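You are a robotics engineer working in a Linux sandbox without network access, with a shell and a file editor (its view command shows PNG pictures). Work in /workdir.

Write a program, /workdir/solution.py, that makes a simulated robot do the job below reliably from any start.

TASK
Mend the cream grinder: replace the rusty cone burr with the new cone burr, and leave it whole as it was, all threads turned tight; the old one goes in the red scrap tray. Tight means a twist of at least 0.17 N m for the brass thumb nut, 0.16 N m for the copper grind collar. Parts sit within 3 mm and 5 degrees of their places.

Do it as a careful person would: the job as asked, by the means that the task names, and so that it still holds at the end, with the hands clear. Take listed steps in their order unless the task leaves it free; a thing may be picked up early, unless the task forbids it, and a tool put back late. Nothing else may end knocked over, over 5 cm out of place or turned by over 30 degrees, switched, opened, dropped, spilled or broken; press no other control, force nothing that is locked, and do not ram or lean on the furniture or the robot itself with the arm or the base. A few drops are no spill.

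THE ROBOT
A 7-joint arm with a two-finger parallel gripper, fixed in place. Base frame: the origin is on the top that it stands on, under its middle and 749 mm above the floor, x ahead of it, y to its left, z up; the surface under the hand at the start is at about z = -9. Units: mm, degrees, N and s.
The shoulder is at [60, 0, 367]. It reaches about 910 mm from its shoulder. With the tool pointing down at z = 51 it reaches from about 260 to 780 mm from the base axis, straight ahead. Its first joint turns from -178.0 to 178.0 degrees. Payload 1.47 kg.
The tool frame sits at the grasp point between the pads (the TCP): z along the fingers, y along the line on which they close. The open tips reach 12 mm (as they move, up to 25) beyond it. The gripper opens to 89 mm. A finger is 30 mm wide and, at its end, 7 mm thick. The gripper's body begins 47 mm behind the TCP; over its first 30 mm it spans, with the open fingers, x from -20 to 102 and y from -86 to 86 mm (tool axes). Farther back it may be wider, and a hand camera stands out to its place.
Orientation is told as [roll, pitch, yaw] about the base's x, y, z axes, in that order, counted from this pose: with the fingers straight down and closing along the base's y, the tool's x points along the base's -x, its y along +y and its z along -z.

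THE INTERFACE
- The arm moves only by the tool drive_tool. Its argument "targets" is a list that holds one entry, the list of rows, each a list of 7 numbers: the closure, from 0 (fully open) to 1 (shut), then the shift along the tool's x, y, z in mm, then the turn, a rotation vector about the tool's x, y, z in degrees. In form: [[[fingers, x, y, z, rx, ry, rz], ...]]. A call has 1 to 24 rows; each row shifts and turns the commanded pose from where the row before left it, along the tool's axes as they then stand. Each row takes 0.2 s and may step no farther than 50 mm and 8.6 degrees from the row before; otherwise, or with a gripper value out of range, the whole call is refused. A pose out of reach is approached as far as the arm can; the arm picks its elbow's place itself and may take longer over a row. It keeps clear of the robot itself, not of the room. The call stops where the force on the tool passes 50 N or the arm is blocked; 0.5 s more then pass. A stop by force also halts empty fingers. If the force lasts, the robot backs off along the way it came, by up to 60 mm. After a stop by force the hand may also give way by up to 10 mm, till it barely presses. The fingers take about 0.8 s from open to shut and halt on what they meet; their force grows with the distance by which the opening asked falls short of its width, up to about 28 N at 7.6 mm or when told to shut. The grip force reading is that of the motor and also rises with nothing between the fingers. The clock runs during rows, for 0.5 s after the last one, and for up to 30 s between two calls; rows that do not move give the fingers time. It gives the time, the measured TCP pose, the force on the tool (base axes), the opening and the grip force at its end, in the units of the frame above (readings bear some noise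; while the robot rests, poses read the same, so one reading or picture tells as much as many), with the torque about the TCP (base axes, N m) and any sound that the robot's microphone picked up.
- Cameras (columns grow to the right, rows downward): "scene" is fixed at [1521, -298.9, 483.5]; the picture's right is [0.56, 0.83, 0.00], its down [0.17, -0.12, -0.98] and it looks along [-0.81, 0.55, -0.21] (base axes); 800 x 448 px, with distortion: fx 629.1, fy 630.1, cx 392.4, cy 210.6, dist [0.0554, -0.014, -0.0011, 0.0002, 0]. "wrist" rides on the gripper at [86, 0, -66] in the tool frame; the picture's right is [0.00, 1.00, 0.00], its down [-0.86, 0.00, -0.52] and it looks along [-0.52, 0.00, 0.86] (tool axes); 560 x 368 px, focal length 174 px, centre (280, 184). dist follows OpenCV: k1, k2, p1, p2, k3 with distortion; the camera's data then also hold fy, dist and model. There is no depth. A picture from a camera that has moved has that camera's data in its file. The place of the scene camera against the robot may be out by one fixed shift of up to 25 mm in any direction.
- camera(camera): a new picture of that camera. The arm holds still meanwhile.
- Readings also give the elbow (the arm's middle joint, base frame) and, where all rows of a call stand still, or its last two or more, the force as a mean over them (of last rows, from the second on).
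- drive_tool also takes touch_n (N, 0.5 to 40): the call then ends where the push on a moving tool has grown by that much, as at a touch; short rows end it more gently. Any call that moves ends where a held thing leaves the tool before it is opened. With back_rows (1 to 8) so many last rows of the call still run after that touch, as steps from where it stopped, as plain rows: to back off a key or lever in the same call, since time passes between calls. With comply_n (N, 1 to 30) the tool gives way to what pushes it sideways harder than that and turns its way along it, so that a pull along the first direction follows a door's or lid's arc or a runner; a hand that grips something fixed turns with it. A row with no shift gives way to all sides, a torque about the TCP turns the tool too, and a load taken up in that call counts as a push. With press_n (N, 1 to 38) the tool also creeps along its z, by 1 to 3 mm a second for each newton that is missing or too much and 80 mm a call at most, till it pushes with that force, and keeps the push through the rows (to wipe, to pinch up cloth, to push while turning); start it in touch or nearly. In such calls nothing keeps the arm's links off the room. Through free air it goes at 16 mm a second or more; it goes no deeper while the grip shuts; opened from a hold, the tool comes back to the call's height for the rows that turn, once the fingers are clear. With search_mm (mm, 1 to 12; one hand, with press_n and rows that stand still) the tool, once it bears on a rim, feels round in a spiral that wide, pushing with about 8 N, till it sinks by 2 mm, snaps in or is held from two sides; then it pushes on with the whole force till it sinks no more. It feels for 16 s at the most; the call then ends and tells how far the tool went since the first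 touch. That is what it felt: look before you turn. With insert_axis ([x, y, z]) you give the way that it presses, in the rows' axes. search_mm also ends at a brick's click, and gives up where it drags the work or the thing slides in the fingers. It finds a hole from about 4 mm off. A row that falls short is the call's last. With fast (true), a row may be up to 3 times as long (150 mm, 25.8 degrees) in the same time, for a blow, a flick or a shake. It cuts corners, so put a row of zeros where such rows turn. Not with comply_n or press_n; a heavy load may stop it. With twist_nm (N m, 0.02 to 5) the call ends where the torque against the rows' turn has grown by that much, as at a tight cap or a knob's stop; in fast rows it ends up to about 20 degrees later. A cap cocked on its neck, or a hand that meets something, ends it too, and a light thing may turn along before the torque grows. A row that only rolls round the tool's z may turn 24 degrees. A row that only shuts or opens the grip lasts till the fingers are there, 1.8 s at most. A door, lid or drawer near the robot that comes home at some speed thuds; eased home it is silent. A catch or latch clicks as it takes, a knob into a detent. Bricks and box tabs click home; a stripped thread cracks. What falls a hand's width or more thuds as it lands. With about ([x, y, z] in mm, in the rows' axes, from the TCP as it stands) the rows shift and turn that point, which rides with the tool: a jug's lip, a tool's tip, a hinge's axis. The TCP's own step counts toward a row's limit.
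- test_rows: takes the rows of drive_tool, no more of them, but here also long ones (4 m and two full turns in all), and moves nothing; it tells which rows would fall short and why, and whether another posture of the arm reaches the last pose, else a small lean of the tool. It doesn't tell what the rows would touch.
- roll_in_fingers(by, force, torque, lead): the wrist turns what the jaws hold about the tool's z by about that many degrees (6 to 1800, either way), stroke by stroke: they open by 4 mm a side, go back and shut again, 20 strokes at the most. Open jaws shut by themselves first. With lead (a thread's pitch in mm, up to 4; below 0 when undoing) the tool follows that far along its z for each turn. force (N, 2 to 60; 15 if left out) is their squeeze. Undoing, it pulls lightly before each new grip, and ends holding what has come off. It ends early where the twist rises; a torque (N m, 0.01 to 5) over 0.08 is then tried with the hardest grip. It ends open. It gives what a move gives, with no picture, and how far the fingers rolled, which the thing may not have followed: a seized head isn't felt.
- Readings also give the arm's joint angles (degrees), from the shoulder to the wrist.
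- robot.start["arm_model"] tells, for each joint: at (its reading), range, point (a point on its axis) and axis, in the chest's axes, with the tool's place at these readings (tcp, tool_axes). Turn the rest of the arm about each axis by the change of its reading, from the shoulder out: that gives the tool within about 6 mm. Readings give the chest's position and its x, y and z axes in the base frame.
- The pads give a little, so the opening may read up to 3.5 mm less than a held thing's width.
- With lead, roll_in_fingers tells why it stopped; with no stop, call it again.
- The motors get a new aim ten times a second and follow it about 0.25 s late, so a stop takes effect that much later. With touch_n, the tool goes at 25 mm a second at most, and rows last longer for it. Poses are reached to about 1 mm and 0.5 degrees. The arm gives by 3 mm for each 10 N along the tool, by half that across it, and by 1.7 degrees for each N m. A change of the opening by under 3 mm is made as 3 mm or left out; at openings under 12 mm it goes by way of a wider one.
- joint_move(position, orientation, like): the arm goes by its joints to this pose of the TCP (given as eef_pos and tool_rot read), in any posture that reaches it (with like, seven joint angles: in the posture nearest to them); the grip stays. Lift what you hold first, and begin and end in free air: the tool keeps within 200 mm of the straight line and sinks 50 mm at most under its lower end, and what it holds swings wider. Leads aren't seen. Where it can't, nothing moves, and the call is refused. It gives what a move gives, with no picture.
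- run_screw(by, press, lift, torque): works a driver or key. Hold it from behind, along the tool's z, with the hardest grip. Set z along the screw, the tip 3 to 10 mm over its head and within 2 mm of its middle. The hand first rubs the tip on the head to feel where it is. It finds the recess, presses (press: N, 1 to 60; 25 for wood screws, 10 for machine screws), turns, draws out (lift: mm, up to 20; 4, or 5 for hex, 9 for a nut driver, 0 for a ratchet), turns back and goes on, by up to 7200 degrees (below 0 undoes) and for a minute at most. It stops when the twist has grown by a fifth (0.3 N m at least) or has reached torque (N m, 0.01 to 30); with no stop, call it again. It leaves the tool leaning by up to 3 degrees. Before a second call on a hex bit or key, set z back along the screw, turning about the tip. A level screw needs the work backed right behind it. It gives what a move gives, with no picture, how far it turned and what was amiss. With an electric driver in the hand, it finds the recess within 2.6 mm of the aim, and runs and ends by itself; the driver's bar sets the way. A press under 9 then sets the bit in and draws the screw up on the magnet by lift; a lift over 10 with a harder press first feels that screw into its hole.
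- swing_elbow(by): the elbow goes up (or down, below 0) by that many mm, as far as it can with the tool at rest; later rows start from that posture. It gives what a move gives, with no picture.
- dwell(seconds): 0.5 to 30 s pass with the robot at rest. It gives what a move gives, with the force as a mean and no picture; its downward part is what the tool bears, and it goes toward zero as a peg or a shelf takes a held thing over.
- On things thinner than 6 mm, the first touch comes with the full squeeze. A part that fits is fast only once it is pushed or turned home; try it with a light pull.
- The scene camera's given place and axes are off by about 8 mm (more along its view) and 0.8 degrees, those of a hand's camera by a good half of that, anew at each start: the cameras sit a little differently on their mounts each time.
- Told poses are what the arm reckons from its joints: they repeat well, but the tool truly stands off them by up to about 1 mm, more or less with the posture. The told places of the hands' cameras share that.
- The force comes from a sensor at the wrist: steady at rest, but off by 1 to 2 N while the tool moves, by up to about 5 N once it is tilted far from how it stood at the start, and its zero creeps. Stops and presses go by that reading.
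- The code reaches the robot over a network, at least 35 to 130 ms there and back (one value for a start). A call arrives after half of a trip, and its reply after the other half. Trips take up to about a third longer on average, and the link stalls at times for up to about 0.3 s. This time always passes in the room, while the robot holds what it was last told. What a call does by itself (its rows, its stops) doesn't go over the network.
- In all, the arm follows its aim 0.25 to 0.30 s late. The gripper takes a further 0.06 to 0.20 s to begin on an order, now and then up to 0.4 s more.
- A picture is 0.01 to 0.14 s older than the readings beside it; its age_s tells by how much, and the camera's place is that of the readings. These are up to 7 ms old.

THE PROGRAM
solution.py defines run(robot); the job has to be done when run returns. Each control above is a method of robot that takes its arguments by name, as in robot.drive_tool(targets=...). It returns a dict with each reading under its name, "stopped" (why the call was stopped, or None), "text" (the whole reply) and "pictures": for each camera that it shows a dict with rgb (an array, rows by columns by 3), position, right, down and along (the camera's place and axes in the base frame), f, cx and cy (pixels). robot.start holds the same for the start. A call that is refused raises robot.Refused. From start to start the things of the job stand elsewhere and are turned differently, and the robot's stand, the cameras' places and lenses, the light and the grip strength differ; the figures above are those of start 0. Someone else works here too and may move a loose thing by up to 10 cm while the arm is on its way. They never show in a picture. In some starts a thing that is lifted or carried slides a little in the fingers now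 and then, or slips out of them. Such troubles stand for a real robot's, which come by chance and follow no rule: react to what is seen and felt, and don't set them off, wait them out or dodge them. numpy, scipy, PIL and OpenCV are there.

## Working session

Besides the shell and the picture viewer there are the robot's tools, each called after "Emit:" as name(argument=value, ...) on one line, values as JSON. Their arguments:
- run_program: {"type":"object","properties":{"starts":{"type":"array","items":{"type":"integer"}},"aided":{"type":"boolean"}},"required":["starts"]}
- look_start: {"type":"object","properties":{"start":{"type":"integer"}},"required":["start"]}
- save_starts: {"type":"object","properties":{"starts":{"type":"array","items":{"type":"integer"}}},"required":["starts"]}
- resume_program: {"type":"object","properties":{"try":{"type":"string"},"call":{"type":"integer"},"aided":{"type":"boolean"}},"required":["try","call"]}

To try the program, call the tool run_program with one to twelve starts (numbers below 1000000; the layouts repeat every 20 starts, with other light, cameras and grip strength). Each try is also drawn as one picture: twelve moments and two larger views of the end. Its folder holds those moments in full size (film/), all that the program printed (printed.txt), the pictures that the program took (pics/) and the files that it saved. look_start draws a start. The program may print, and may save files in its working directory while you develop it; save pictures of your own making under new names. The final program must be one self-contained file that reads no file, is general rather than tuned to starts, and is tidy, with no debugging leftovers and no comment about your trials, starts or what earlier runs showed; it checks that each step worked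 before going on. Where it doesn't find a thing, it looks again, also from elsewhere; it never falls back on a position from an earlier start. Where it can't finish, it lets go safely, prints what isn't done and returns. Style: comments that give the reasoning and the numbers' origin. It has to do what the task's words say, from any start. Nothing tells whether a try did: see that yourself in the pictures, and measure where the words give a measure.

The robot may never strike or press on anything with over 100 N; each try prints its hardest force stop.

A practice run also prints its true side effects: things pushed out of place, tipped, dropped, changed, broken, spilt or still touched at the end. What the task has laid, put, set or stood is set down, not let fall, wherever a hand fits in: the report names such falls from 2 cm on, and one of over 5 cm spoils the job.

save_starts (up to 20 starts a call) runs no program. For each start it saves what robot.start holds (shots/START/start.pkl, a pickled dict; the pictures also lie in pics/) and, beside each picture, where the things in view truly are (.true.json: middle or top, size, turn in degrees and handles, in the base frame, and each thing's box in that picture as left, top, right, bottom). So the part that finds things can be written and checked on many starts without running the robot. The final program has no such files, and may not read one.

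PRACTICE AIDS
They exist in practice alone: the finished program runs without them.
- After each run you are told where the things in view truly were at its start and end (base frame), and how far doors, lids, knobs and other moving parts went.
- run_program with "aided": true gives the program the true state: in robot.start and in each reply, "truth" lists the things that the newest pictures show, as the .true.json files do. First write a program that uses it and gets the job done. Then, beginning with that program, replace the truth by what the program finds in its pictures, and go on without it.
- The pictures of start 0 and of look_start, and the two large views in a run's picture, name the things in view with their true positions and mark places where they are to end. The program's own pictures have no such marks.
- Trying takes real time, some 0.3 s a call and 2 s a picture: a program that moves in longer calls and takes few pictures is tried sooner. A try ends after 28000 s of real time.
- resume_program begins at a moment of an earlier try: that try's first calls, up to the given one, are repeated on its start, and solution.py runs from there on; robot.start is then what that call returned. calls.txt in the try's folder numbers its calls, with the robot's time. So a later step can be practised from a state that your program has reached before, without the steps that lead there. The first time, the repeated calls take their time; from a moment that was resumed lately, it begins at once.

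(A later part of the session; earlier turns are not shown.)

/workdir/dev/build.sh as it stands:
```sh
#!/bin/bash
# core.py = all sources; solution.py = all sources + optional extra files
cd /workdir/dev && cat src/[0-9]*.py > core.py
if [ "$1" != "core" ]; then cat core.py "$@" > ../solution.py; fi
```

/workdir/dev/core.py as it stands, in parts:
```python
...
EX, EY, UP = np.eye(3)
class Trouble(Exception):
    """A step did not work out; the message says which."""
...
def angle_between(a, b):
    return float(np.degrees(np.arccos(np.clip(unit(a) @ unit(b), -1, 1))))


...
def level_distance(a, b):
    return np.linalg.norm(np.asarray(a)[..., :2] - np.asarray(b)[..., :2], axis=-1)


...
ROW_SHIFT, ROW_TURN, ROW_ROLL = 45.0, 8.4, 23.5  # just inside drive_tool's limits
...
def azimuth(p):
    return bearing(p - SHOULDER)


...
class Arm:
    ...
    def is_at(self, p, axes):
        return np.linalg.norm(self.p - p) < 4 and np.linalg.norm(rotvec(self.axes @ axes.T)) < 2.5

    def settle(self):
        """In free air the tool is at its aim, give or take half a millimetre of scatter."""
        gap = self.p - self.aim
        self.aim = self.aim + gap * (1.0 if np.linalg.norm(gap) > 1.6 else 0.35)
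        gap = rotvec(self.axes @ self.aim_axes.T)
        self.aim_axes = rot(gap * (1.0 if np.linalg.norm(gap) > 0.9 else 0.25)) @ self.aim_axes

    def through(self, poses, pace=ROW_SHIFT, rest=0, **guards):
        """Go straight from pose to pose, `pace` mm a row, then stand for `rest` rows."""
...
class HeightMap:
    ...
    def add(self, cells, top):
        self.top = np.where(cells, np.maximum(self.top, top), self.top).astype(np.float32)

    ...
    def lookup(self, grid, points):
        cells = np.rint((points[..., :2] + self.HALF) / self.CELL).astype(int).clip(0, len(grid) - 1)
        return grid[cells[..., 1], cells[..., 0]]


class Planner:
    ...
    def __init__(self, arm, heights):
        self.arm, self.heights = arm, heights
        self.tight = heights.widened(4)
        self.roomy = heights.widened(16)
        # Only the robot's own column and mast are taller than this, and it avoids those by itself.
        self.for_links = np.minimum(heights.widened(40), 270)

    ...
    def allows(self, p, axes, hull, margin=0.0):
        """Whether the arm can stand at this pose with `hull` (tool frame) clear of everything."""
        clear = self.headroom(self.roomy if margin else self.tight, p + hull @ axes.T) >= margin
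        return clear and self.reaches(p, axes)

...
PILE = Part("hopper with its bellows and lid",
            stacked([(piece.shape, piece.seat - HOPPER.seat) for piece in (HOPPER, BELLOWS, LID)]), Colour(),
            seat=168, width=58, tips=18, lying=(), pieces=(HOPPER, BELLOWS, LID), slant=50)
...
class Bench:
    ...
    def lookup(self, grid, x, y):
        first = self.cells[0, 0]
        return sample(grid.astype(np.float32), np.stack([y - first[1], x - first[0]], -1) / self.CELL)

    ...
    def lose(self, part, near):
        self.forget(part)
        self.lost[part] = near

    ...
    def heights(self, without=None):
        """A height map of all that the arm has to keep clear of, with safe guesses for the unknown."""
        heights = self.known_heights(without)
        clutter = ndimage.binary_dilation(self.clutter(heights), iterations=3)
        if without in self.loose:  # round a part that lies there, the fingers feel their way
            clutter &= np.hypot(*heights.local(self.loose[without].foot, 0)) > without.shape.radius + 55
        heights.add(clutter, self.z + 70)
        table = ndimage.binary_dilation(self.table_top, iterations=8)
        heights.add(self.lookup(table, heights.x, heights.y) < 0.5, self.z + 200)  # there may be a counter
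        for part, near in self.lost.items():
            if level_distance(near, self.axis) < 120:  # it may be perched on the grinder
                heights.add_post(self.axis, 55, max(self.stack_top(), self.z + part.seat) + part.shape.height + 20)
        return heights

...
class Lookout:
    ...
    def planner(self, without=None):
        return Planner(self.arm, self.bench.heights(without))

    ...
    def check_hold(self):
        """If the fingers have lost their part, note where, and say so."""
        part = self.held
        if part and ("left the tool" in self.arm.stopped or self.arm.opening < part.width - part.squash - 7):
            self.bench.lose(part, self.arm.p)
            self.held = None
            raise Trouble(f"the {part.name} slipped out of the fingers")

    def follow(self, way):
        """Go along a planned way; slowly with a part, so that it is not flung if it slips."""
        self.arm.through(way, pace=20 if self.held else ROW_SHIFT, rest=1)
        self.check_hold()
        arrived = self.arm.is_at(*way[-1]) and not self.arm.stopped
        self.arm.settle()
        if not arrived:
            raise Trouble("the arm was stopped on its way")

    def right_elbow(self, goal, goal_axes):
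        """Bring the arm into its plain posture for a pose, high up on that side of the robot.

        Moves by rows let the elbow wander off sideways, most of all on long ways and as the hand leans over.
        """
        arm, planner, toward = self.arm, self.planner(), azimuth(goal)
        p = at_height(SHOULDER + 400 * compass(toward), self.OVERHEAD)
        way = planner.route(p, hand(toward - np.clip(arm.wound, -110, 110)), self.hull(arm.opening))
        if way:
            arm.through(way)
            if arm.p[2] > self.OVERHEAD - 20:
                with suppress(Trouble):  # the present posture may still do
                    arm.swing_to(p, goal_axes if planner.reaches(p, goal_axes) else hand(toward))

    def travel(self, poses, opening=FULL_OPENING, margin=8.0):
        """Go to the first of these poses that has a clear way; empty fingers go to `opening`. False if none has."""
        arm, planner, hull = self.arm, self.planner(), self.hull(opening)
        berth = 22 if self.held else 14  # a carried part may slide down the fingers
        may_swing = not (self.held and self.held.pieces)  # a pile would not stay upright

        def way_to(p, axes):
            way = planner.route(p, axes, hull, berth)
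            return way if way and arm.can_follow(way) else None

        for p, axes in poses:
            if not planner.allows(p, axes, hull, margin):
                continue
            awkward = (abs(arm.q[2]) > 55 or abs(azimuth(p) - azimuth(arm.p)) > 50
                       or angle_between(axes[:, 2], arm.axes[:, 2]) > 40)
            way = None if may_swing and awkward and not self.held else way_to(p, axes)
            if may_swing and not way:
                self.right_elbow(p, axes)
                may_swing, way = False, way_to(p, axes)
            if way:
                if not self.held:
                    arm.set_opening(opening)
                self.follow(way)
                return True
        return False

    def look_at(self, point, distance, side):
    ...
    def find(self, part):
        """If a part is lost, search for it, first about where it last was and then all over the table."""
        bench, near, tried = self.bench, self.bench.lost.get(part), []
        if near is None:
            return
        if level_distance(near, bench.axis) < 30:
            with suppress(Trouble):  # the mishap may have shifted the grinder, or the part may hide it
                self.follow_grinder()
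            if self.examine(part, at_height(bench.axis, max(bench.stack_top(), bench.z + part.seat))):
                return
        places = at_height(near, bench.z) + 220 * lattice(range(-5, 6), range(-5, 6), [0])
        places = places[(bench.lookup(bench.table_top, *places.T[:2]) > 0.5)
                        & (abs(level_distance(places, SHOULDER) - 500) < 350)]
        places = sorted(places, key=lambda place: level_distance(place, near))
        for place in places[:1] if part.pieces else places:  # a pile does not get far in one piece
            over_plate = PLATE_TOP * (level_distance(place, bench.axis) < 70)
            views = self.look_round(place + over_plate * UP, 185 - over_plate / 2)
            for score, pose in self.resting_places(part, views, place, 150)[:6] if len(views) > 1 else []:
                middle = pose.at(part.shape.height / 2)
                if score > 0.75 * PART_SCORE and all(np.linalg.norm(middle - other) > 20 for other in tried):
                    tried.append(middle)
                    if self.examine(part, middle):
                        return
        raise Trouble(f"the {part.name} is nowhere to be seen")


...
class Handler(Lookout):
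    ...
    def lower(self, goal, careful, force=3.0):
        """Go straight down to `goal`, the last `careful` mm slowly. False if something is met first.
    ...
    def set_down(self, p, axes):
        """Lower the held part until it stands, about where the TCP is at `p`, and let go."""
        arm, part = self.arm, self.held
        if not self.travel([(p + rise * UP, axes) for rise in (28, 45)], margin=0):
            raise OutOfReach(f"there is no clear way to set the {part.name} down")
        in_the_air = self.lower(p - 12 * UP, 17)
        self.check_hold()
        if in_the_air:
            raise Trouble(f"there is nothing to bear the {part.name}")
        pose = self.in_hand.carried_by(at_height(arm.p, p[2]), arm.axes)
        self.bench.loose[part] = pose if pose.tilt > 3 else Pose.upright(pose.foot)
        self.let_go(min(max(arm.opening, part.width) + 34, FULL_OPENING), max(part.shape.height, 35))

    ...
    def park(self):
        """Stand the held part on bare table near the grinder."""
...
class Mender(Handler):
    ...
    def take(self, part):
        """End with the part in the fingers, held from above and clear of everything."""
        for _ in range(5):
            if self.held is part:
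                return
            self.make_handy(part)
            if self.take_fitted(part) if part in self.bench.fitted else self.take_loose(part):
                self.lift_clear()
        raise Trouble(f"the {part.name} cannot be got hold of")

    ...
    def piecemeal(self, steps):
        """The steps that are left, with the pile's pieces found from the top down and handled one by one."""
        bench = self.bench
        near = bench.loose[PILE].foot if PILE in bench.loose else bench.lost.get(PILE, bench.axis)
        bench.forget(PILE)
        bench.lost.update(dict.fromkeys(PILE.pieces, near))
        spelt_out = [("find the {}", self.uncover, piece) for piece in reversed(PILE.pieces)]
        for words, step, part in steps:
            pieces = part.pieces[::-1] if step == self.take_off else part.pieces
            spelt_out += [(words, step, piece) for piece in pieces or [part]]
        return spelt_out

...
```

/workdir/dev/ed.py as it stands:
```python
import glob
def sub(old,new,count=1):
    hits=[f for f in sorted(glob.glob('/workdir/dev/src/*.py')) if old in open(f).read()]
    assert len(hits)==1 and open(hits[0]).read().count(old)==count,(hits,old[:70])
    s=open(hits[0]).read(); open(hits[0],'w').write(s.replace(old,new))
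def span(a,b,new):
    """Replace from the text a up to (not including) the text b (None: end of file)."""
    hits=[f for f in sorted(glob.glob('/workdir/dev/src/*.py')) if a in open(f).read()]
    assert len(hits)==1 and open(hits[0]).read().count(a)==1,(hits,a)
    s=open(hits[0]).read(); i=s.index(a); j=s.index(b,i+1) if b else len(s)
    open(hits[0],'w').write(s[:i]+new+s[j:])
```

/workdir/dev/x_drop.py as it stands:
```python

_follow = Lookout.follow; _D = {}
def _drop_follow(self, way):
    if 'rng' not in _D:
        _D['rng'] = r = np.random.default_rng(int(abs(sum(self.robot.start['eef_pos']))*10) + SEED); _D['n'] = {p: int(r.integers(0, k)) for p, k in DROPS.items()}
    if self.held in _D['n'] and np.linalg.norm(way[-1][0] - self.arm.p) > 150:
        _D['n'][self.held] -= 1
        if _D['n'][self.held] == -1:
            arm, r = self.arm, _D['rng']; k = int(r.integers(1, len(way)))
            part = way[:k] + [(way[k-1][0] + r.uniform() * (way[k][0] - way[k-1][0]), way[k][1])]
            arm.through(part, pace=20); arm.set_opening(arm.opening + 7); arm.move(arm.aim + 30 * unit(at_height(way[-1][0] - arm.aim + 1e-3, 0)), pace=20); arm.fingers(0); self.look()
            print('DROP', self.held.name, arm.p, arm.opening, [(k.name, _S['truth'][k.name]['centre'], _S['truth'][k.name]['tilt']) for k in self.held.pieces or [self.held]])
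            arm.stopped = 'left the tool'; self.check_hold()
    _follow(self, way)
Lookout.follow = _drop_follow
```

View /workdir/v/s.png

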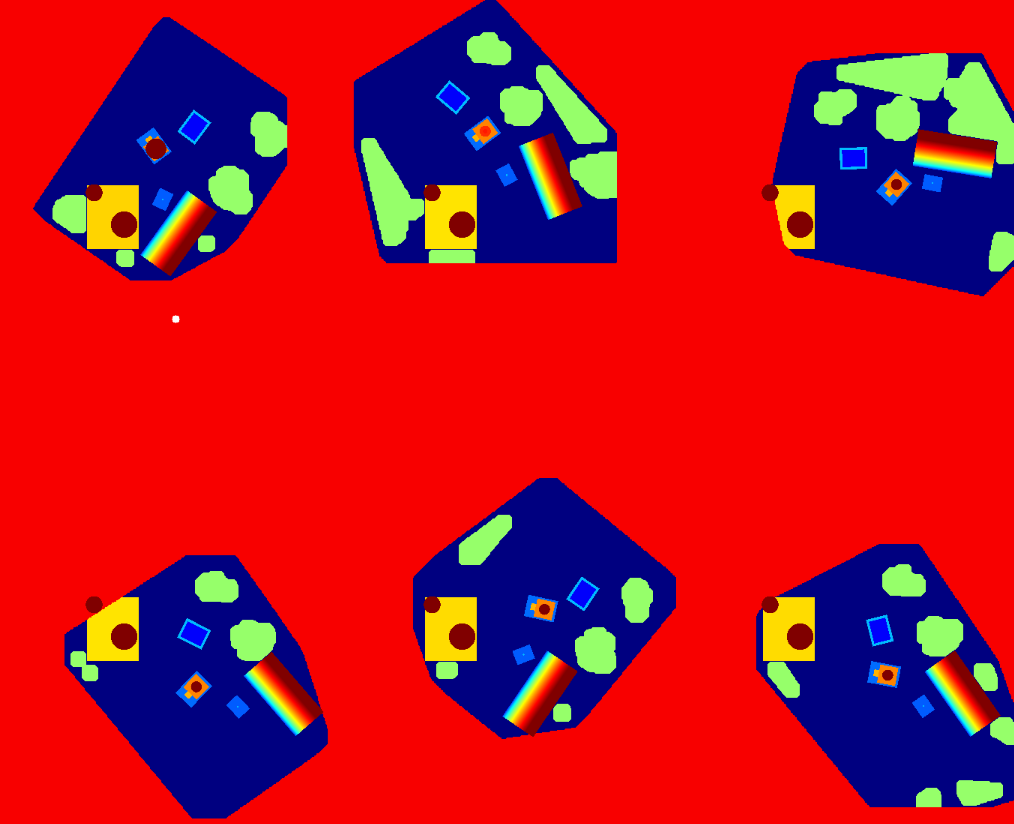

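```bash
cd /workdir/dev; python3 - <<'E'
from ed import *
sub('''        table = ndimage.binary_dilation(self.table_top, iterations=8)
        heights.add(self.lookup(table, heights.x, heights.y) < 0.5, self.z + 200)  # there may be a counter
''','''        off_table = self.lookup(self.table_top, heights.x, heights.y) < 0.5
        beyond = cv2.distanceTransform(off_table.astype(np.uint8), cv2.DIST_L2, 5) * heights.CELL
        heights.add(beyond > 45, self.z + 200)   # a counter may stand beside the table,
        heights.add(beyond > 170, self.z + 900)  # and anything at all on that
''')
sub('''        # Only the robot's own column and mast are taller than this, and it avoids those by itself.
''','''        # On the table only the robot's column and mast are taller than this, and it avoids those by itself.
''')
sub('''        places = sorted(places, key=lambda place: level_distance(place, near))
''','''        places = sorted((place for place in places if abs(azimuth(place) - azimuth(bench.axis)) < 90),
                        key=lambda place: level_distance(place, near))
''')
span('''    def follow(self, way):''','''    def right_elbow(''','''    def follow(self, way):
        """Go along a planned way; slowly with a part, so that it is not flung if it slips. True on arrival."""
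        self.arm.through(way, pace=20 if self.held else ROW_SHIFT, rest=1)
        self.check_hold()
        arrived = self.arm.is_at(*way[-1]) and not self.arm.stopped
        self.arm.settle()
        if "force" in self.arm.stopped:
            raise Trouble("the hand met something on its way")
        return arrived

''')
sub('''            arm.through(way)
            if arm.p[2] > self.OVERHEAD - 20:''','''            self.follow(way)
            if arm.p[2] > self.OVERHEAD - 20:''')
sub('''        may_swing = not (self.held and self.held.pieces)  # a pile would not stay upright
''','''        may_swing = not (self.held and self.held.pieces)  # a pile would not stay upright
        tries = 4  # the arm halts by itself short of its own mast, which is not foreseen here
''')
sub('''            if not planner.allows(p, axes, hull, margin):
                continue
            awkward = (abs(arm.q[2]) > 55 or abs(azimuth(p) - azimuth(arm.p)) > 50
                       or angle_between(axes[:, 2], arm.axes[:, 2]) > 40)
''','''            if not (tries and planner.allows(p, axes, hull, margin)):
                continue
            awkward = (abs(arm.q[2]) > 55 or abs(azimuth(p) - azimuth(arm.p)) > 50
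                       or angle_between(axes[:, 2], arm.axes[:, 2]) > 40 or "blocked" in arm.stopped)
''')
sub('''                self.follow(way)
                return True
        return False
''','''                if self.follow(way):
                    return True
                tries -= 1
        return False
''')
sub("in_the_air = self.lower(p - 12 * UP, 17)","in_the_air = self.lower(p - 20 * UP, 25)")
sub('''        """End with the part in the fingers, held from above and clear of everything."""
''','''        """End with the part in the fingers, held from above and clear of everything."""
        if self.held is part and abs(angle_between(self.in_hand.axis, -UP) - part.slant) > 3:
            self.park()  # it is still held askew from being picked up off its side
            self.bench.lose(part, self.bench.loose[part].foot)
''')
E
sed -i 's/^    _follow(self, way)/    return _follow(self, way)/' x_drop.py
cd ../runs/042_start11;  grep -n '!!\|^>' log.txt | sed -n 9,30p; grep 'resting_places' log.txt | sed -n 4,14p | cut -c1-160; cd ../042_start15; grep 'resting_places' log.txt | head -3 | cut -c1-160; sed -n 28,60p ../042_start13/log.txt | grep -v ' pic ' | cut -c1-210
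```

```text
102:>fit pile
112:  !!find Trouble('the hopper with its bellows and lid is nowhere to be seen')
113:>piecemeal ((fit the {}, <lambda>, pile), (see that the {} is still in the tray, <lambda>, rusty))
114:>uncover lid
132:>uncover bellows
149:>uncover hopper
166:>fit hopper
170:  !!shift OutOfReach('the dosing hopper cannot be reached')
171:>fit hopper
484:  !!find Trouble('the dosing hopper is nowhere to be seen')
485:>fit hopper
510:  !!shift OutOfReach('the dosing hopper cannot be reached')
511:>fit hopper
714:  !!find Trouble('the dosing hopper is nowhere to be seen')
715:>withdraw
  =resting_places lid -> ((0.55, P([512.5 492.4 24.4] t146.7@-158)), (0.49, P([513.1 489.1 27.4] t143.9@-163)), (0.27, P([515.6 482.9 24.4] t138.4@173)), (0.26,
   =resting_places lid -> ((0.60, P([512.8 493.3 24.4] t145.1@-167)), (0.60, P([512.8 493.4 24.4] t145.0@-166)), (0.46, P([512.5 491.5 25.7] t153.4@168)), (0.31
  =resting_places bellows -> ((0.33, P([462.8 435.7 22.6] t89.2@-84)), (0.24, P([465.9 391.2 21.1] t85.2@92)), (0.23, P([466.6 434.8 26.0] t92.0@-94)), (0.22, P
   =resting_places bellows -> ((0.41, P([468.7 386.0 24.4] t90.0@97)), (0.33, P([464.8 429.5 24.3] t87.7@-86)), (0.26, P([464.9 385.8 25.7] t92.7@88)), (0.23, P
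  =resting_places hopper -> ((0.29, P([470.6 344.4 23.2] t85.6@93)), (0.29, P([494.8 376.2 13.6] t70.0@176)), (0.26, P([496.3 382.1 25.2] t84.5@-174)), (0.26, P
   =resting_places hopper -> ((0.34, P([470.9 345.0 23.2] t86.2@93)), (0.34, P([470.4 345.0 23.2] t86.3@92)), (0.21, P([495.3 372.0 18.3] t70.4@175)), (0.19, P(
   =resting_places hopper -> ((0.23, P([444.3 375.0 22.9] t85.8@-0)), (0.23, P([470.3 346.0 21.4] t80.0@92)), (0.21, P([498.8 379.7 26.6] t91.1@-171)), (0.21, P
   =resting_places hopper -> ((0.13, P([736.7 278.4 18.2] t72.9@173)), (0.12, P([734.6 350.1 18.5] t72.8@150)), (0.12, P([659.7 382.5 17.3] t73.7@-19)), (0.11, 
   =resting_places hopper -> ((0.18, P([113.7 396.6 33.0] t43.4@147)), (0.17, P([122.2 379.3 40.9] t64.6@149)), (0.16, P([112.1 392.5 33.9] t43.4@146)), (0.16, 
   =resting_places hopper -> ((0.18, P([433.5 267.9 158.3] t69.3@177)), (0.18, P([600.2 212.8 14.5] t68.2@84)), (0.17, P([599.0 212.8 14.9] t68.2@84)), (0.17, P
   =resting_places hopper -> ((0.22, P([560.8 470.0 12.3] t54.7@-89)), (0.16, P([547.4 469.5 11.7] t54.3@-89)), (0.15, P([344.6 507.0 16.2] t68.8@-126)), (0.15,
   =resting_places pile -> ((0.49, P([270.8 -82.7 -9.7] t1.0@159)), (0.12, P([345.9 57.1 -0.2] t30.1@-143)), (0.11, P([357.5 49.2 3.6] t31.8@-178)), (0.11, P([3
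    =resting_places pile -> ((0.46, P([270.3 -82.2 -9.7] t0.6@173)), (0.05, P([271.1 -101.1 -9.2] t0.5@143)), (0.03, P([251.9 -101.2 -10.9] t1.7@131)), (0.02, P
   =resting_places pile -> ((0.50, P([270.1 -82.2 -9.2] t0.3@171)), (0.15, P([340.7 27.4 8.2] t56.5@78)), (0.14, P([342.0 26.0 9.8] t58.2@80)), (0.13, P([349.4 
>take_off pile
 >make_handy pile
  >find pile
 >over_grinder pile
  >right_elbow [201.3 489.9 297.8] H(156.1 l20.2,45.7)
   #18 t32 4r d[35.1 -108.8 -99.2] rz12 | [170.1 383.9 394.2] H(-176.1 l0.1,-0.2) F [0.1 -0.3 -0.3] T0.00 o88.7    
   #19 t34 1r d[0.0 0.0 0.0] rz0 | [171.4 384.4 394.6] H(156.2 l20.1,45.9) F [0.1 0.2 -0.3] T0.02 o88.7    
  #20 test every row is in reach
  #21 t36 5r d[-64.6 108.8 73.9] rz-0 | [201.0 490.5 297.8] H(156.1 l20.1,45.7) F [0.3 -0.3 -0.3] T-0.01 o82.1    
   =fit_upright -> (P([183.5 498.1 137.8] t0.0@0), 0.44) 
  =sight_grinder True [183.3 498.1 -4.2] 306.50
 >grip pile P([183.3 498.1 163.8] t0.0@0)
  #23 t41 20r d[-74.4 0.1 62.1] rz0 touch_n=6 | [200.9 490.1 201.3] H(156.1 l20.1,45.7) F [0.1 0.3 -0.1] T0.04 o82.1    
  #24 t42 4r d[-4.2 0.2 2.8] rz0 touch_n=5 | [201.5 489.9 196.8] H(156.0 l20.2,45.6) F [0.2 0.1 -0.3] T0.02 o82.1    
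   #25 t44 4r d[0.0 0.0 0.0] rz0 | [201.5 489.9 196.8] H(156.1 l20.1,45.7) F [0.2 0.2 -0.1] T0.02 o57.6    
  =shut_on P([-12.4 0.0 36.5] t130.1@-0) None 27.50
 #26 t46 5r d[32.1 -0.0 -27.0] rz0 | [201.8 489.9 238.4] H(156.0 l20.2,45.6) F [0.3 0.2 -1.8] T0.03 o57.6  true[184.0, 498.0, 228.0] tilt0  
 >park
  #28 t50 13r d[120.6 52.7 151.5] rz-24 | [17.2 565.9 233.1] H(-167.8 l-10.6,48.6) F [0.3 0.2 -1.8] T-0.01 o57.6  true[-2.0, 561.0, 223.0] tilt0  q[60, 42, 23, 85, 30, 78, -123]
  #29 t51 2r d[18.2 10.0 21.7] rz0 | [-13.6 568.8 233.1] H(-167.3 l-11.1,48.7) F [0.3 -0.3 -0.4] T-0.05 o64.8  heard: thud true[-20.0, 517.0, 24.0] tilt88  
  #30 t53 4r d[0.0 0.0 0.0] rz0 | [-13.4 568.6 232.7] H(-167.4 l-11.0,48.7) F [0.1 -0.1 -0.3] T0.00 o0.0  true[-20.0, 517.0, 24.0] tilt87  
 !!park Trouble('the hopper with its bellows and lid slipped out of the fingers')
>take_off pile
 >make_handy pile
  >find pile
   >right_elbow [-0.7 576.6 180.8] H(-147.6 l0.0,-0.0)
    #32 t55 7r d[79.6 -173.8 -135.9] rz1 | [17.9 397.3 395.0] H(-168.7 l0.2,-0.3) F [0.1 0.1 -0.1] T0.00 o0.0    
    #33 t57 1r d[0.0 0.0 0.0] rz0 | [18.2 397.6 395.3] H(-147.6 l-0.2,-0.1) F [0.3 0.2 -0.2] T-0.01 o0.0    
   #35 t59 8r d[-79.8 161.3 214.2] rz0 | [-0.8 576.7 180.8] H(-147.5 l0.0,-0.2) F [0.2 0.0 0.0] T0.00 o88.7    
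   #38 t63 16r d[1.4 -21.1 0.0] rz115 | [-11.5 553.8 181.4] H(97.4 l0.3,0.2) F [0.0 0.0 -0.2] T0.00 o88.7    
```

```bash
cd /workdir/dev; python3 - <<'E'
from ed import *
sub('''        spelt_out = [("find the {}", self.uncover, piece) for piece in reversed(PILE.pieces)]
''','''        spelt_out = [("find the {}", self.uncover, piece) for piece in reversed(PILE.pieces)]
        spelt_out += [("stand the {} up", self.fetch, piece) for piece in reversed(PILE.pieces)]
''')
E
./build.sh trace.py
```

```text
(no output)
```

Emit:
run_program(starts=[64,53,55,56,45,68,57,58,73,76,62,66], aided=true)

```text
start 64: the program ran to its end; ended at 764 s after 381 calls; force stops 0; side effects: none; picture: runs/043_start64/film.png
truly, at the start (base frame, mm): cream grinder middle [483.0, 195.0, 86.0], turned -38.0 degrees; new cone burr middle [710.0, 272.0, 22.0], turned -136.0 degrees; dosing hopper middle [495.0, 210.0, 185.0], turned -38.0 degrees; bellows middle [495.0, 210.0, 221.0], turned -38.0 degrees; bellows lid middle [495.0, 210.0, 249.0], turned -38.0 degrees; copper grind collar middle [495.0, 210.0, 155.0], turned -38.0 degrees; red scrap tray top [271.0, 275.0, -1.0], turned -10.0 degrees; red scrap tray middle [271.0, 275.0, 7.0], turned -10.0 degrees
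truly, at the end (base frame, mm): cream grinder middle [483.0, 195.0, 86.0], turned -38.0 degrees; dosing hopper middle [495.0, 211.0, 185.0], turned -38.0 degrees; bellows middle [495.0, 211.0, 221.0], turned -38.0 degrees; bellows lid middle [495.0, 211.0, 249.0], turned -38.0 degrees; copper grind collar middle [495.0, 210.0, 155.0], turned 3.0 degrees; rusty cone burr middle [270.0, 275.0, 14.0], turned -15.0 degrees; red scrap tray top [271.0, 275.0, -1.0], turned -10.0 degrees
truly, parts that move: brown cake box front wall turns from 90 (shut) to 0 (open) degrees: -0 at the start, -0 to -0 on the way, -0 at the end; brown cake box wall top turns from 90 (shut) to 0 (open) degrees: -0 at the start, -0 to -0 on the way, -0 at the end; brown cake box inner wall turns from 90 (shut) to 0 (open) degrees: 0 at the start, 0 to 0 on the way, 0 at the end
The grinder is mended.

start 53: the program ran to its end; ended at 2384 s after 740 calls; force stops 0; side effects: none; picture: runs/043_start53/film.png
truly, at the start (base frame, mm): cream grinder middle [487.0, -168.0, 81.0], turned -143.0 degrees; new cone burr middle [311.0, -298.0, 17.0], turned 145.0 degrees; dosing hopper middle [498.0, -183.0, 181.0], turned -143.0 degrees; bellows middle [498.0, -183.0, 216.0], turned -143.0 degrees; bellows lid middle [498.0, -183.0, 245.0], turned -143.0 degrees; copper grind collar middle [498.0, -183.0, 150.0], turned -143.0 degrees; red scrap tray top [681.0, -8.0, -6.0], turned -130.0 degrees
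truly, at the end (base frame, mm): cream grinder middle [487.0, -168.0, 81.0], turned -143.0 degrees; new cone burr middle [311.0, -298.0, 17.0], turned 145.0 degrees; ring burr middle [498.0, -183.0, 145.0], turned -143.0 degrees; dosing hopper middle [407.0, -99.0, 16.0], turned -82.0 degrees; bellows middle [213.0, 77.0, 24.0], turned -98.0 degrees; bellows lid middle [237.0, 92.0, 5.0], turned -121.0 degrees; brass thumb nut middle [498.0, -183.0, 169.0], turned -143.0 degrees; copper grind collar middle [498.0, -183.0, 150.0], turned -143.0 degrees; rusty cone burr middle [498.0, -183.0, 147.0], turned -143.0 degrees; red scrap tray top [681.0, -8.0, -6.0], turned -130.0 degrees; red t-shirt middle [628.0, -381.0, 12.0], its own corners (two of the hem, then the upper outer ends) [[582.0, -351.0, -7.0], [635.0, -382.0, -8.0], [592.0, -442.0, -9.0], [703.0, -284.0, -8.0]], the middle of its top edge [682.0, -402.0, -8.0], 22% lying open
Trying again: the hopper with its bellows and lid slipped out of the fingers.
Trying again: the hopper with its bellows and lid is nowhere to be seen.
Trying again: the hopper with its bellows and lid is nowhere to be seen.
Going on piece by piece: the hopper with its bellows and lid is nowhere to be seen.
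Trying again: the bellows is nowhere to be seen.
Trying again: the bellows is nowhere to be seen.
Trying again: the bellows lid cannot be reached.
Trying again: the bellows lid cannot be reached.
Trying again: the bellows lid cannot be reached.
Giving up: the bellows lid cannot be reached.
Not done: stand the bellows lid up; stand the bellows up; stand the dosing hopper up; take off the bellows lid; take off the bellows; take off the dosing hopper; take off the copper grind collar; take off the ring burr; take off the brass thumb nut; put the rusty cone burr in the scrap tray; fit the new cone burr; fit the brass thumb nut; fit the ring burr; fit the copper grind collar; fit the dosing hopper; fit the bellows; fit the bellows lid; see that the rusty cone burr is still in the tray.

start 55: the program ran to its end; ended at 755 s after 382 calls; force stops 0; side effects: none; picture: runs/043_start55/film.png
truly, at the start (base frame, mm): cream grinder middle [491.0, -229.0, 85.0], turned -38.0 degrees; new cone burr middle [734.0, -258.0, 21.0], turned -71.0 degrees; dosing hopper middle [503.0, -214.0, 185.0], turned -38.0 degrees; bellows middle [503.0, -214.0, 220.0], turned -38.0 degrees; bellows lid middle [503.0, -214.0, 249.0], turned -38.0 degrees; copper grind collar middle [503.0, -214.0, 154.0], turned -38.0 degrees; red scrap tray top [362.0, 113.0, -2.0], turned -82.0 degrees
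truly, at the end (base frame, mm): cream grinder middle [491.0, -230.0, 85.0], turned -38.0 degrees; dosing hopper middle [503.0, -214.0, 185.0], turned -38.0 degrees; bellows middle [502.0, -214.0, 220.0], turned -38.0 degrees; bellows lid middle [502.0, -214.0, 249.0], turned -38.0 degrees; copper grind collar middle [503.0, -215.0, 154.0], turned 13.0 degrees; rusty cone burr middle [363.0, 113.0, 13.0], turned 6.0 degrees; red scrap tray top [362.0, 113.0, -2.0], turned -82.0 degrees; spare part card middle [714.0, -231.0, 6.0], turned -52.0 degrees
The grinder is mended.

start 56: the program ran to its end; ended at 774 s after 374 calls; force stops 0; side effects: none; picture: runs/043_start56/film.png
truly, at the start (base frame, mm): cream grinder middle [213.0, 432.0, 84.0], turned -97.0 degrees; new cone burr middle [307.0, 267.0, 20.0], turned 39.0 degrees; dosing hopper middle [232.0, 430.0, 184.0], turned -97.0 degrees; bellows middle [232.0, 430.0, 220.0], turned -97.0 degrees; bellows lid middle [232.0, 430.0, 248.0], turned -97.0 degrees; copper grind collar middle [232.0, 430.0, 153.0], turned -97.0 degrees; red scrap tray top [179.0, 718.0, -3.0], turned -89.0 degrees; grinder leaflet middle [538.0, 157.0, 126.0], turned -69.0 degrees
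truly, at the end (base frame, mm): cream grinder middle [213.0, 432.0, 84.0], turned -97.0 degrees; dosing hopper middle [232.0, 430.0, 184.0], turned -96.0 degrees; bellows middle [232.0, 430.0, 220.0], turned -96.0 degrees; bellows lid middle [232.0, 430.0, 248.0], turned -96.0 degrees; copper grind collar middle [232.0, 430.0, 153.0], turned -49.0 degrees; rusty cone burr middle [181.0, 718.0, 12.0], turned -77.0 degrees; red scrap tray top [179.0, 718.0, -3.0], turned -89.0 degrees; spare part card middle [288.0, 249.0, 5.0], turned -71.0 degrees
truly, parts that move: brown cake box back wall turns from 90 (shut) to 0 (open) degrees: -0 at the start, -0 to -0 on the way, -0 at the end; brown cake box lid turns from 90 (shut) to 0 (open) degrees: 0 at the start, 0 to 0 on the way, 0 at the end; brown cake box right lid wing turns from 90 (shut) to 0 (open) degrees: 0 at the start, 0 to 0 on the way, 0 at the end; brown cake box lid flap turns from 90 (shut) to 0 (open) degrees: 0 at the start, 0 to 0 on the way, 0 at the end
The grinder is mended.

start 45: the program ran to its end; ended at 788 s after 372 calls; force stops 0; side effects: none; picture: runs/043_start45/film.png
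truly, at the start (base frame, mm): cream grinder middle [382.0, 213.0, 85.0], turned -103.0 degrees; new cone burr middle [249.0, 64.0, 21.0], turned 178.0 degrees; dosing hopper middle [400.0, 209.0, 184.0], turned -103.0 degrees; bellows middle [400.0, 209.0, 220.0], turned -103.0 degrees; bellows lid middle [400.0, 209.0, 248.0], turned -103.0 degrees; copper grind collar middle [400.0, 209.0, 154.0], turned -103.0 degrees; red scrap tray top [650.0, 99.0, -2.0], turned 154.0 degrees
truly, at the end (base frame, mm): cream grinder middle [382.0, 213.0, 85.0], turned -102.0 degrees; dosing hopper middle [401.0, 209.0, 184.0], turned -102.0 degrees; bellows middle [401.0, 209.0, 220.0], turned -102.0 degrees; bellows lid middle [401.0, 209.0, 248.0], turned -102.0 degrees; copper grind collar middle [400.0, 209.0, 154.0], turned -117.0 degrees; rusty cone burr middle [650.0, 97.0, 13.0], turned -124.0 degrees; red scrap tray top [650.0, 100.0, -2.0], turned 154.0 degrees
The grinder is mended.

start 68: the program ran to its end; ended at 877 s after 437 calls; force stops 0; side effects: none; picture: runs/043_start68/film.png
truly, at the start (base frame, mm): cream grinder middle [584.0, -44.0, 81.0], turned -45.0 degrees; new cone burr middle [806.0, -161.0, 10.0], turned -106.0 degrees; dosing hopper middle [597.0, -31.0, 181.0], turned -45.0 degrees; bellows middle [597.0, -31.0, 217.0], turned -45.0 degrees; bellows lid middle [597.0, -31.0, 245.0], turned -45.0 degrees; copper grind collar middle [597.0, -31.0, 150.0], turned -45.0 degrees; red scrap tray top [433.0, 145.0, -6.0], turned -35.0 degrees
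truly, at the end (base frame, mm): cream grinder middle [583.0, -44.0, 81.0], turned -45.0 degrees; dosing hopper middle [597.0, -31.0, 181.0], turned -46.0 degrees; bellows middle [597.0, -31.0, 217.0], turned -46.0 degrees; bellows lid middle [598.0, -31.0, 245.0], turned -46.0 degrees; copper grind collar middle [597.0, -31.0, 150.0], turned 34.0 degrees; rusty cone burr middle [433.0, 148.0, 9.0], turned -19.0 degrees; red scrap tray top [433.0, 145.0, -6.0], turned -35.0 degrees; spare part card middle [769.0, -104.0, 2.0], turned -43.0 degrees
Trying again: the brass thumb nut slipped out of the fingers.
The grinder is mended.

start 57: the program ran to its end; ended at 847 s after 415 calls; force stops 0; side effects: none; picture: runs/043_start57/film.png
truly, at the start (base frame, mm): cream grinder middle [508.0, -201.0, 82.0], turned -102.0 degrees; new cone burr middle [692.0, -400.0, 18.0], turned -71.0 degrees; dosing hopper middle [527.0, -205.0, 182.0], turned -102.0 degrees; bellows middle [527.0, -205.0, 217.0], turned -102.0 degrees; bellows lid middle [527.0, -205.0, 246.0], turned -102.0 degrees; copper grind collar middle [527.0, -205.0, 151.0], turned -102.0 degrees; red scrap tray top [483.0, 38.0, -5.0], turned -76.0 degrees
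truly, at the end (base frame, mm): cream grinder middle [508.0, -201.0, 82.0], turned -102.0 degrees; dosing hopper middle [528.0, -205.0, 182.0], turned -106.0 degrees; bellows middle [528.0, -205.0, 217.0], turned -106.0 degrees; bellows lid middle [528.0, -205.0, 246.0], turned -106.0 degrees; copper grind collar middle [527.0, -205.0, 151.0], turned -54.0 degrees; rusty cone burr middle [485.0, 39.0, 10.0], turned -72.0 degrees; red scrap tray top [483.0, 38.0, -5.0], turned -76.0 degrees
The grinder is mended.

start 58: the program ran to its end; ended at 1023 s after 513 calls; force stops 0; side effects: none; picture: runs/043_start58/film.png
truly, at the start (base frame, mm): cream grinder middle [433.0, -281.0, 83.0], turned -44.0 degrees; new cone burr middle [685.0, -333.0, 19.0], turned -142.0 degrees; dosing hopper middle [446.0, -267.0, 183.0], turned -44.0 degrees; bellows middle [446.0, -267.0, 218.0], turned -44.0 degrees; bellows lid middle [446.0, -267.0, 247.0], turned -44.0 degrees; copper grind collar middle [446.0, -267.0, 152.0], turned -44.0 degrees; red scrap tray top [433.0, 20.0, -4.0], turned -26.0 degrees; red scrap tray middle [433.0, 20.0, 5.0], turned -26.0 degrees
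truly, at the end (base frame, mm): cream grinder middle [432.0, -281.0, 83.0], turned -44.0 degrees; dosing hopper middle [445.0, -268.0, 183.0], turned -44.0 degrees; bellows middle [445.0, -268.0, 218.0], turned -44.0 degrees; bellows lid middle [445.0, -268.0, 247.0], turned -44.0 degrees; copper grind collar middle [446.0, -267.0, 152.0], turned 4.0 degrees; rusty cone burr middle [433.0, 18.0, 11.0], turned -8.0 degrees; red scrap tray top [433.0, 20.0, -4.0], turned -26.0 degrees
Trying again: the brass thumb nut slipped out of the fingers.
Trying again: the ring burr slipped out of the fingers.
The grinder is mended.

start 73: the program ran to its end; ended at 844 s after 403 calls; force stops 0; side effects: none; picture: runs/043_start73/film.png
truly, at the start (base frame, mm): cream grinder middle [168.0, 487.0, 85.0], turned -53.0 degrees; new cone burr middle [298.0, 311.0, 21.0], turned -125.0 degrees; dosing hopper middle [183.0, 498.0, 185.0], turned -53.0 degrees; bellows middle [183.0, 498.0, 220.0], turned -53.0 degrees; bellows lid middle [183.0, 498.0, 249.0], turned -53.0 degrees; copper grind collar middle [183.0, 498.0, 154.0], turned -53.0 degrees; red scrap tray top [7.0, 681.0, -2.0], turned -40.0 degrees; grinder leaflet middle [529.0, 258.0, 127.0], turned -69.0 degrees; spare part card middle [298.0, 264.0, 6.0], turned -62.0 degrees
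truly, at the end (base frame, mm): cream grinder middle [168.0, 487.0, 85.0], turned -54.0 degrees; dosing hopper middle [184.0, 497.0, 185.0], turned -53.0 degrees; bellows middle [184.0, 497.0, 220.0], turned -50.0 degrees; bellows lid middle [184.0, 497.0, 249.0], turned -46.0 degrees; copper grind collar middle [183.0, 498.0, 154.0], turned -10.0 degrees; rusty cone burr middle [6.0, 679.0, 13.0], turned -35.0 degrees; red scrap tray top [7.0, 681.0, -2.0], turned -40.0 degrees; red t-shirt middle [381.0, 628.0, 16.0], its own corners (two of the hem, then the upper outer ends) [[351.0, 582.0, -3.0], [382.0, 635.0, -4.0], [441.0, 593.0, -5.0], [284.0, 703.0, -5.0]], the middle of its top edge [402.0, 682.0, -4.0], 22% lying open
The grinder is mended.

start 76: the program ran to its end; ended at 761 s after 360 calls; force stops 1, the hardest at 50 N; side effects: none; picture: runs/043_start76/film.png
truly, at the start (base frame, mm): cream grinder middle [213.0, 432.0, 88.0], turned -97.0 degrees; new cone burr middle [307.0, 267.0, 24.0], turned 39.0 degrees; dosing hopper middle [232.0, 430.0, 188.0], turned -97.0 degrees; bellows middle [232.0, 430.0, 224.0], turned -97.0 degrees; bellows lid middle [232.0, 430.0, 252.0], turned -97.0 degrees; copper grind collar middle [232.0, 430.0, 158.0], turned -97.0 degrees; red scrap tray top [179.0, 718.0, 1.0], turned -89.0 degrees; spare part card middle [289.0, 249.0, 9.0], turned -72.0 degrees
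truly, at the end (base frame, mm): cream grinder middle [213.0, 432.0, 88.0], turned -97.0 degrees; dosing hopper middle [231.0, 430.0, 188.0], turned -96.0 degrees; bellows middle [232.0, 429.0, 224.0], turned -97.0 degrees; bellows lid middle [233.0, 428.0, 252.0], turned -97.0 degrees; copper grind collar middle [232.0, 430.0, 158.0], turned -55.0 degrees; rusty cone burr middle [180.0, 718.0, 16.0], turned -77.0 degrees; red scrap tray top [179.0, 718.0, 1.0], turned -89.0 degrees; spare part card middle [289.0, 249.0, 9.0], turned -71.0 degrees
truly, parts that move: brown cake box front wall turns from 90 (shut) to 0 (open) degrees: -0 at the start, -0 to -0 on the way, -0 at the end; brown cake box wall top turns from 90 (shut) to 0 (open) degrees: -0 at the start, -0 to -0 on the way, -0 at the end; brown cake box inner wall turns from 90 (shut) to 0 (open) degrees: 0 at the start, 0 to 0 on the way, 0 at the end; brown cake box back wall turns from 90 (shut) to 0 (open) degrees: -0 at the start, -0 to -0 on the way, -0 at the end; brown cake box right side turns from 90 (shut) to 0 (open) degrees: 0 at the start, 0 to 0 on the way, 0 at the end; brown cake box right back ear turns from 90 (shut) to 0 (open) degrees: 0 at the start, 0 to 0 on the way, 0 at the end; brown cake box right front ear turns from 90 (shut) to 0 (open) degrees: -0 at the start, -0 to -0 on the way, -0 at the end; brown cake box lid turns from 90 (shut) to 0 (open) degrees: 0 at the start, 0 to 0 on the way, 0 at the end
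The grinder is mended.

start 62: the program ran to its end; ended at 840 s after 404 calls; force stops 0; side effects: none; picture: runs/043_start62/film.png
truly, at the start (base frame, mm): cream grinder middle [248.0, 335.0, 82.0], turned -82.0 degrees; new cone burr middle [201.0, 119.0, 18.0], turned -34.0 degrees; dosing hopper middle [267.0, 338.0, 181.0], turned -82.0 degrees; bellows middle [267.0, 338.0, 217.0], turned -82.0 degrees; bellows lid middle [267.0, 338.0, 245.0], turned -82.0 degrees; copper grind collar middle [267.0, 338.0, 151.0], turned -82.0 degrees; red scrap tray top [426.0, 604.0, -5.0], turned -100.0 degrees
truly, at the end (base frame, mm): cream grinder middle [248.0, 336.0, 82.0], turned -82.0 degrees; dosing hopper middle [266.0, 339.0, 181.0], turned -82.0 degrees; bellows middle [266.0, 339.0, 217.0], turned -81.0 degrees; bellows lid middle [266.0, 339.0, 245.0], turned -81.0 degrees; copper grind collar middle [266.0, 339.0, 151.0], turned -31.0 degrees; rusty cone burr middle [429.0, 603.0, 10.0], turned -82.0 degrees; red scrap tray top [426.0, 604.0, -5.0], turned -100.0 degrees; spare part card middle [217.0, 147.0, 3.0], turned -119.0 degrees
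Trying again: the arm does not get that far down.
The grinder is mended.

start 66: the program ran to its end; ended at 711 s after 362 calls; force stops 0; side effects: none; picture: runs/043_start66/film.png
truly, at the start (base frame, mm): cream grinder middle [400.0, 240.0, 88.0], turned -144.0 degrees; new cone burr middle [412.0, -67.0, 24.0], turned 130.0 degrees; dosing hopper middle [411.0, 224.0, 187.0], turned -144.0 degrees; bellows middle [411.0, 224.0, 223.0], turned -144.0 degrees; bellows lid middle [411.0, 224.0, 251.0], turned -144.0 degrees; copper grind collar middle [411.0, 224.0, 157.0], turned -144.0 degrees; red scrap tray top [619.0, 344.0, 1.0], turned -128.0 degrees
truly, at the end (base frame, mm): cream grinder middle [400.0, 240.0, 88.0], turned -144.0 degrees; dosing hopper middle [410.0, 225.0, 187.0], turned -144.0 degrees; bellows middle [410.0, 225.0, 223.0], turned -144.0 degrees; bellows lid middle [410.0, 225.0, 251.0], turned -144.0 degrees; copper grind collar middle [411.0, 225.0, 157.0], turned -98.0 degrees
truly, parts that move: brown cake box front wall turns from 90 (shut) to 0 (open) degrees: -0 at the start, -0 to -0 on the way, -0 at the end; brown cake box right front ear turns from 90 (shut) to 0 (open) degrees: -0 at the start, -0 to -0 on the way, -0 at the end; brown cake box wall top turns from 90 (shut) to 0 (open) degrees: -0 at the start, -0 to -0 on the way, -0 at the end; brown cake box inner wall turns from 90 (shut) to 0 (open) degrees: 0 at the start, 0 to 0 on the way, 0 at the end
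The grinder is mended.
```

```bash
cd /workdir/runs; grep -B9 -m1 'slipped out' 043_start53/log.txt | cut -c1-250; echo; grep -B8 -A8 -m1 'passed its limit' 043_start76/log.txt | grep -v ' pic ' | cut -c1-330; echo; grep -B5 -A3 'that far down' 043_start62/log.txt | cut -c1-300; echo; sed -n '/>tighten collar/,/sits_right/p' 043_start45/log.txt | cut -c1-170
```

```text
  =sight_grinder True [497.7 -183.6 -9.6] 215.83
 >grip pile P([497.7 -183.6 158.4] t0.0@0)
  #41 t96 20r d[-74.2 -0.2 62.3] rz0 touch_n=6 | [487.4 -200.3 194.9] H(57.1 l41.9,-27.0) F [-0.1 0.2 0.6] T0.01 o81.9    
  #42 t97 4r d[-3.9 -0.4 3.1] rz0 touch_n=5 | [486.2 -200.4 191.0] H(57.1 l41.9,-27.0) F [-0.2 0.2 0.4] T-0.01 o81.9    
   #43 t99 4r d[0.0 0.0 0.0] rz0 | [487.0 -200.7 191.1] H(57.1 l42.1,-27.1) F [-0.7 0.6 2.1] T0.00 o58.0    
  =shut_on P([-11.8 0.0 36.6] t130.2@-0) None 27.80
 #44 t100 5r d[32.0 -0.0 -26.9] rz0 | [486.3 -200.7 233.0] H(57.1 l42.0,-27.1) F [-0.2 0.1 -1.2] T0.00 o58.0  true[497.0, -183.0, 223.0] tilt0  
 >park
  #46 t103 21r d[-44.5 -300.4 117.4] rz-18 | [404.7 -134.9 216.1] H(66.3 l45.6,-20.0) F [0.1 0.2 0.3] T0.01 o5.3 row 6: the held thing left the tool heard: thud true[443.0, -111.0, 35.0] tilt69  q[-54, 6, 8, 137, 48, 69, -143]
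 !!park Trouble('the hopper with its bellows and lid slipped out of the fingers')

  =sight_held P([-12.9 0.0 35.3] t129.9@-0) 0.25 (0.48, [0.0 0.0 -0.2])
  >coax pile 0
   #335 t713 3r d[0.0 0.0 0.0] rz0 press_n=5 insert_axis=(-0.77, -0.00, 0.64) | [247.6 421.1 203.8] H(148.7 l26.3,42.8) F [-0.4 -2.7 3.0] T0.00 o58.0  true[232.0, 431.0, 194.0] tilt0  
   #336 t714 24r d[-28.7 -1.3 23.7] rz0 touch_n=3.00 | [247.5 421.1 203.5] H(148.5 l26.1,42.6) F [-0.3 -1.1 -1.1] T-0.07 o58.0 row 2: touch true[232.0, 431.0, 193.0] tilt0  
  =sight_held P([-12.9 0.0 35.3] t129.9@-0) 0.25 (0.47, [0.0 0.0 -0.2])
  >coax pile 1
   #338 t726 3r d[0.0 0.0 0.0] rz0 press_n=7 search_mm=3 insert_axis=(-0.77, -0.00, 0.64) | [246.9 420.1 198.2] H(149.0 l26.0,43.4) F [0.9 -1.1 5.5] T-0.10 o58.0 row 3: the force on the tool passed its limit at 50 N (the readings are from after the stop) the tool went since the first touch: [-0.7, -1.1, 0.0] true[231.0, 430.0, 1
   #339 t728 24r d[-28.8 0.0 23.6] rz0 touch_n=3.00 | [246.9 420.3 198.0] H(149.1 l25.9,43.6) F [0.3 -0.7 0.6] T-0.09 o58.0 row 3: touch true[231.0, 430.0, 188.0] tilt0  
  =sight_held P([-12.9 0.0 35.3] t129.9@-0) 0.25 (0.48, [0.5 -1.5 -0.2])
 #341 t730 4r d[0.0 0.0 0.0] rz0 | [246.9 420.3 198.0] H(149.1 l25.8,43.6) F [-0.1 -0.6 0.6] T-0.09 o82.0    
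 #342 t732 7r d[83.8 -0.1 -68.8] rz0 | [247.0 420.2 307.0] H(149.1 l25.9,43.6) F [-0.1 -0.3 0.3] T-0.05 o82.0    
  =fit_upright -> (P([232.2 428.4 139.4] t0.0@0), 0.42) 
 =sight_grinder True [232.2 428.4 -2.6] 263.33

    =resting_places new -> ((0.54, P([201.4 118.3 2.5] t1.3@81)), (0.27, P([212.2 125.8 6.5] t26.8@-147)), (0.25, P([210.9 106.6 0.8] t26.9@129)), (0.22, P([206.6 132.8 9.2] t32.4@-110)) ..24) 6s
  >shift new
   #38 t98 20r d[72.5 -43.4 -2.0] rz77 | [202.9 126.2 80.2] H(78.7 l-21.1,4.2) F [0.5 -0.1 0.0] T-0.03 o37.7    
   #39 t99 6r d[10.3 -0.0 26.8] rz0 touch_n=4.00 | [202.5 125.3 58.7] H(78.8 l-21.1,4.2) F [0.5 0.0 0.0] T-0.03 o37.7  out of reach, approached as far as the arm can: row 6 (row 6: the arm would meet the robot's body; short by 5.0 mm and 0.0 degrees)   
   #40 t101 5r d[-14.7 0.0 -37.2] rz0 | [202.5 125.4 98.5] H(78.8 l-21.0,4.2) F [0.4 0.2 -0.2] T-0.03 o37.7    
  !!shift OutOfReach('the arm does not get that far down')
>fetch new
 >make_handy new
  >find new

 >tighten collar
  >regrip collar -30 0
   #328 t712 4r d[0.0 0.0 0.0] rz0 | [400.5 208.9 168.3] H(-106.4 l0.1,0.2) F [0.8 -0.3 -0.4] T0.00 o71.3    
   #329 t715 9r d[0.0 0.0 -2.0] rz-168 | [400.7 209.4 170.8] H(61.8 l0.0,0.2) F [0.8 0.0 -0.4] T0.00 o71.3    
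    #330 t717 4r d[0.0 0.0 0.0] rz0 | [400.7 209.3 170.9] H(61.8 l0.0,0.2) F [0.7 -0.2 -0.2] T0.00 o58.3    
   =shut_on P([-0.6 -0.0 34.2] t179.9@-180) None 28.50
  #331 t718 2r d[0.0 0.0 0.0] rz3 | [400.7 209.3 170.8] H(59.0 l0.0,0.2) F [0.9 -0.3 -0.3] T0.14 o58.3  true[400.0, 209.0, 154.0] tilt0 yaw-105 
  #332 t719 2r d[0.0 0.0 0.0] rz3 | [400.7 209.3 170.8] H(56.2 l0.0,0.2) F [1.1 -0.5 -0.4] T0.16 o58.3  true[400.0, 209.0, 154.0] tilt0 yaw-108 
  #333 t720 2r d[0.0 0.0 0.0] rz3 | [400.7 209.3 170.8] H(53.1 l-0.0,0.3) F [1.0 -0.4 -0.4] T0.21 o58.3  true[400.0, 209.0, 154.0] tilt0 yaw-111 
  #334 t721 2r d[0.0 0.0 0.0] rz3 | [400.7 209.3 170.8] H(50.3 l-0.0,0.3) F [0.7 -0.7 -0.4] T0.22 o58.3  true[400.0, 209.0, 154.0] tilt0 yaw-114 
  #335 t722 2r d[0.0 0.0 0.0] rz3 | [400.8 209.2 170.8] H(47.1 l0.1,0.2) F [1.2 -0.4 -0.4] T0.28 o58.3  true[400.0, 209.0, 154.0] tilt0 yaw-117 
 #336 t724 4r d[0.0 0.0 0.0] rz0 | [400.8 209.2 170.8] H(46.6 l0.1,0.2) F [0.9 -0.2 -0.4] T0.00 o82.9    
 #337 t725 4r d[-0.1 -0.1 -47.7] rz0 | [400.3 208.9 218.4] H(46.6 l0.1,0.2) F [0.6 -0.1 -0.8] T0.00 o82.9    
 #338 pic 42 fit
  =fit_upright -> (P([400.4 209.1 135.6] t0.0@0), 0.66) 
 =sight_grinder True [400.3 209.0 -6.4] 257.25
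 =sits_right True 0.74 [0.2 -0.0 -0.2] 0.37
```

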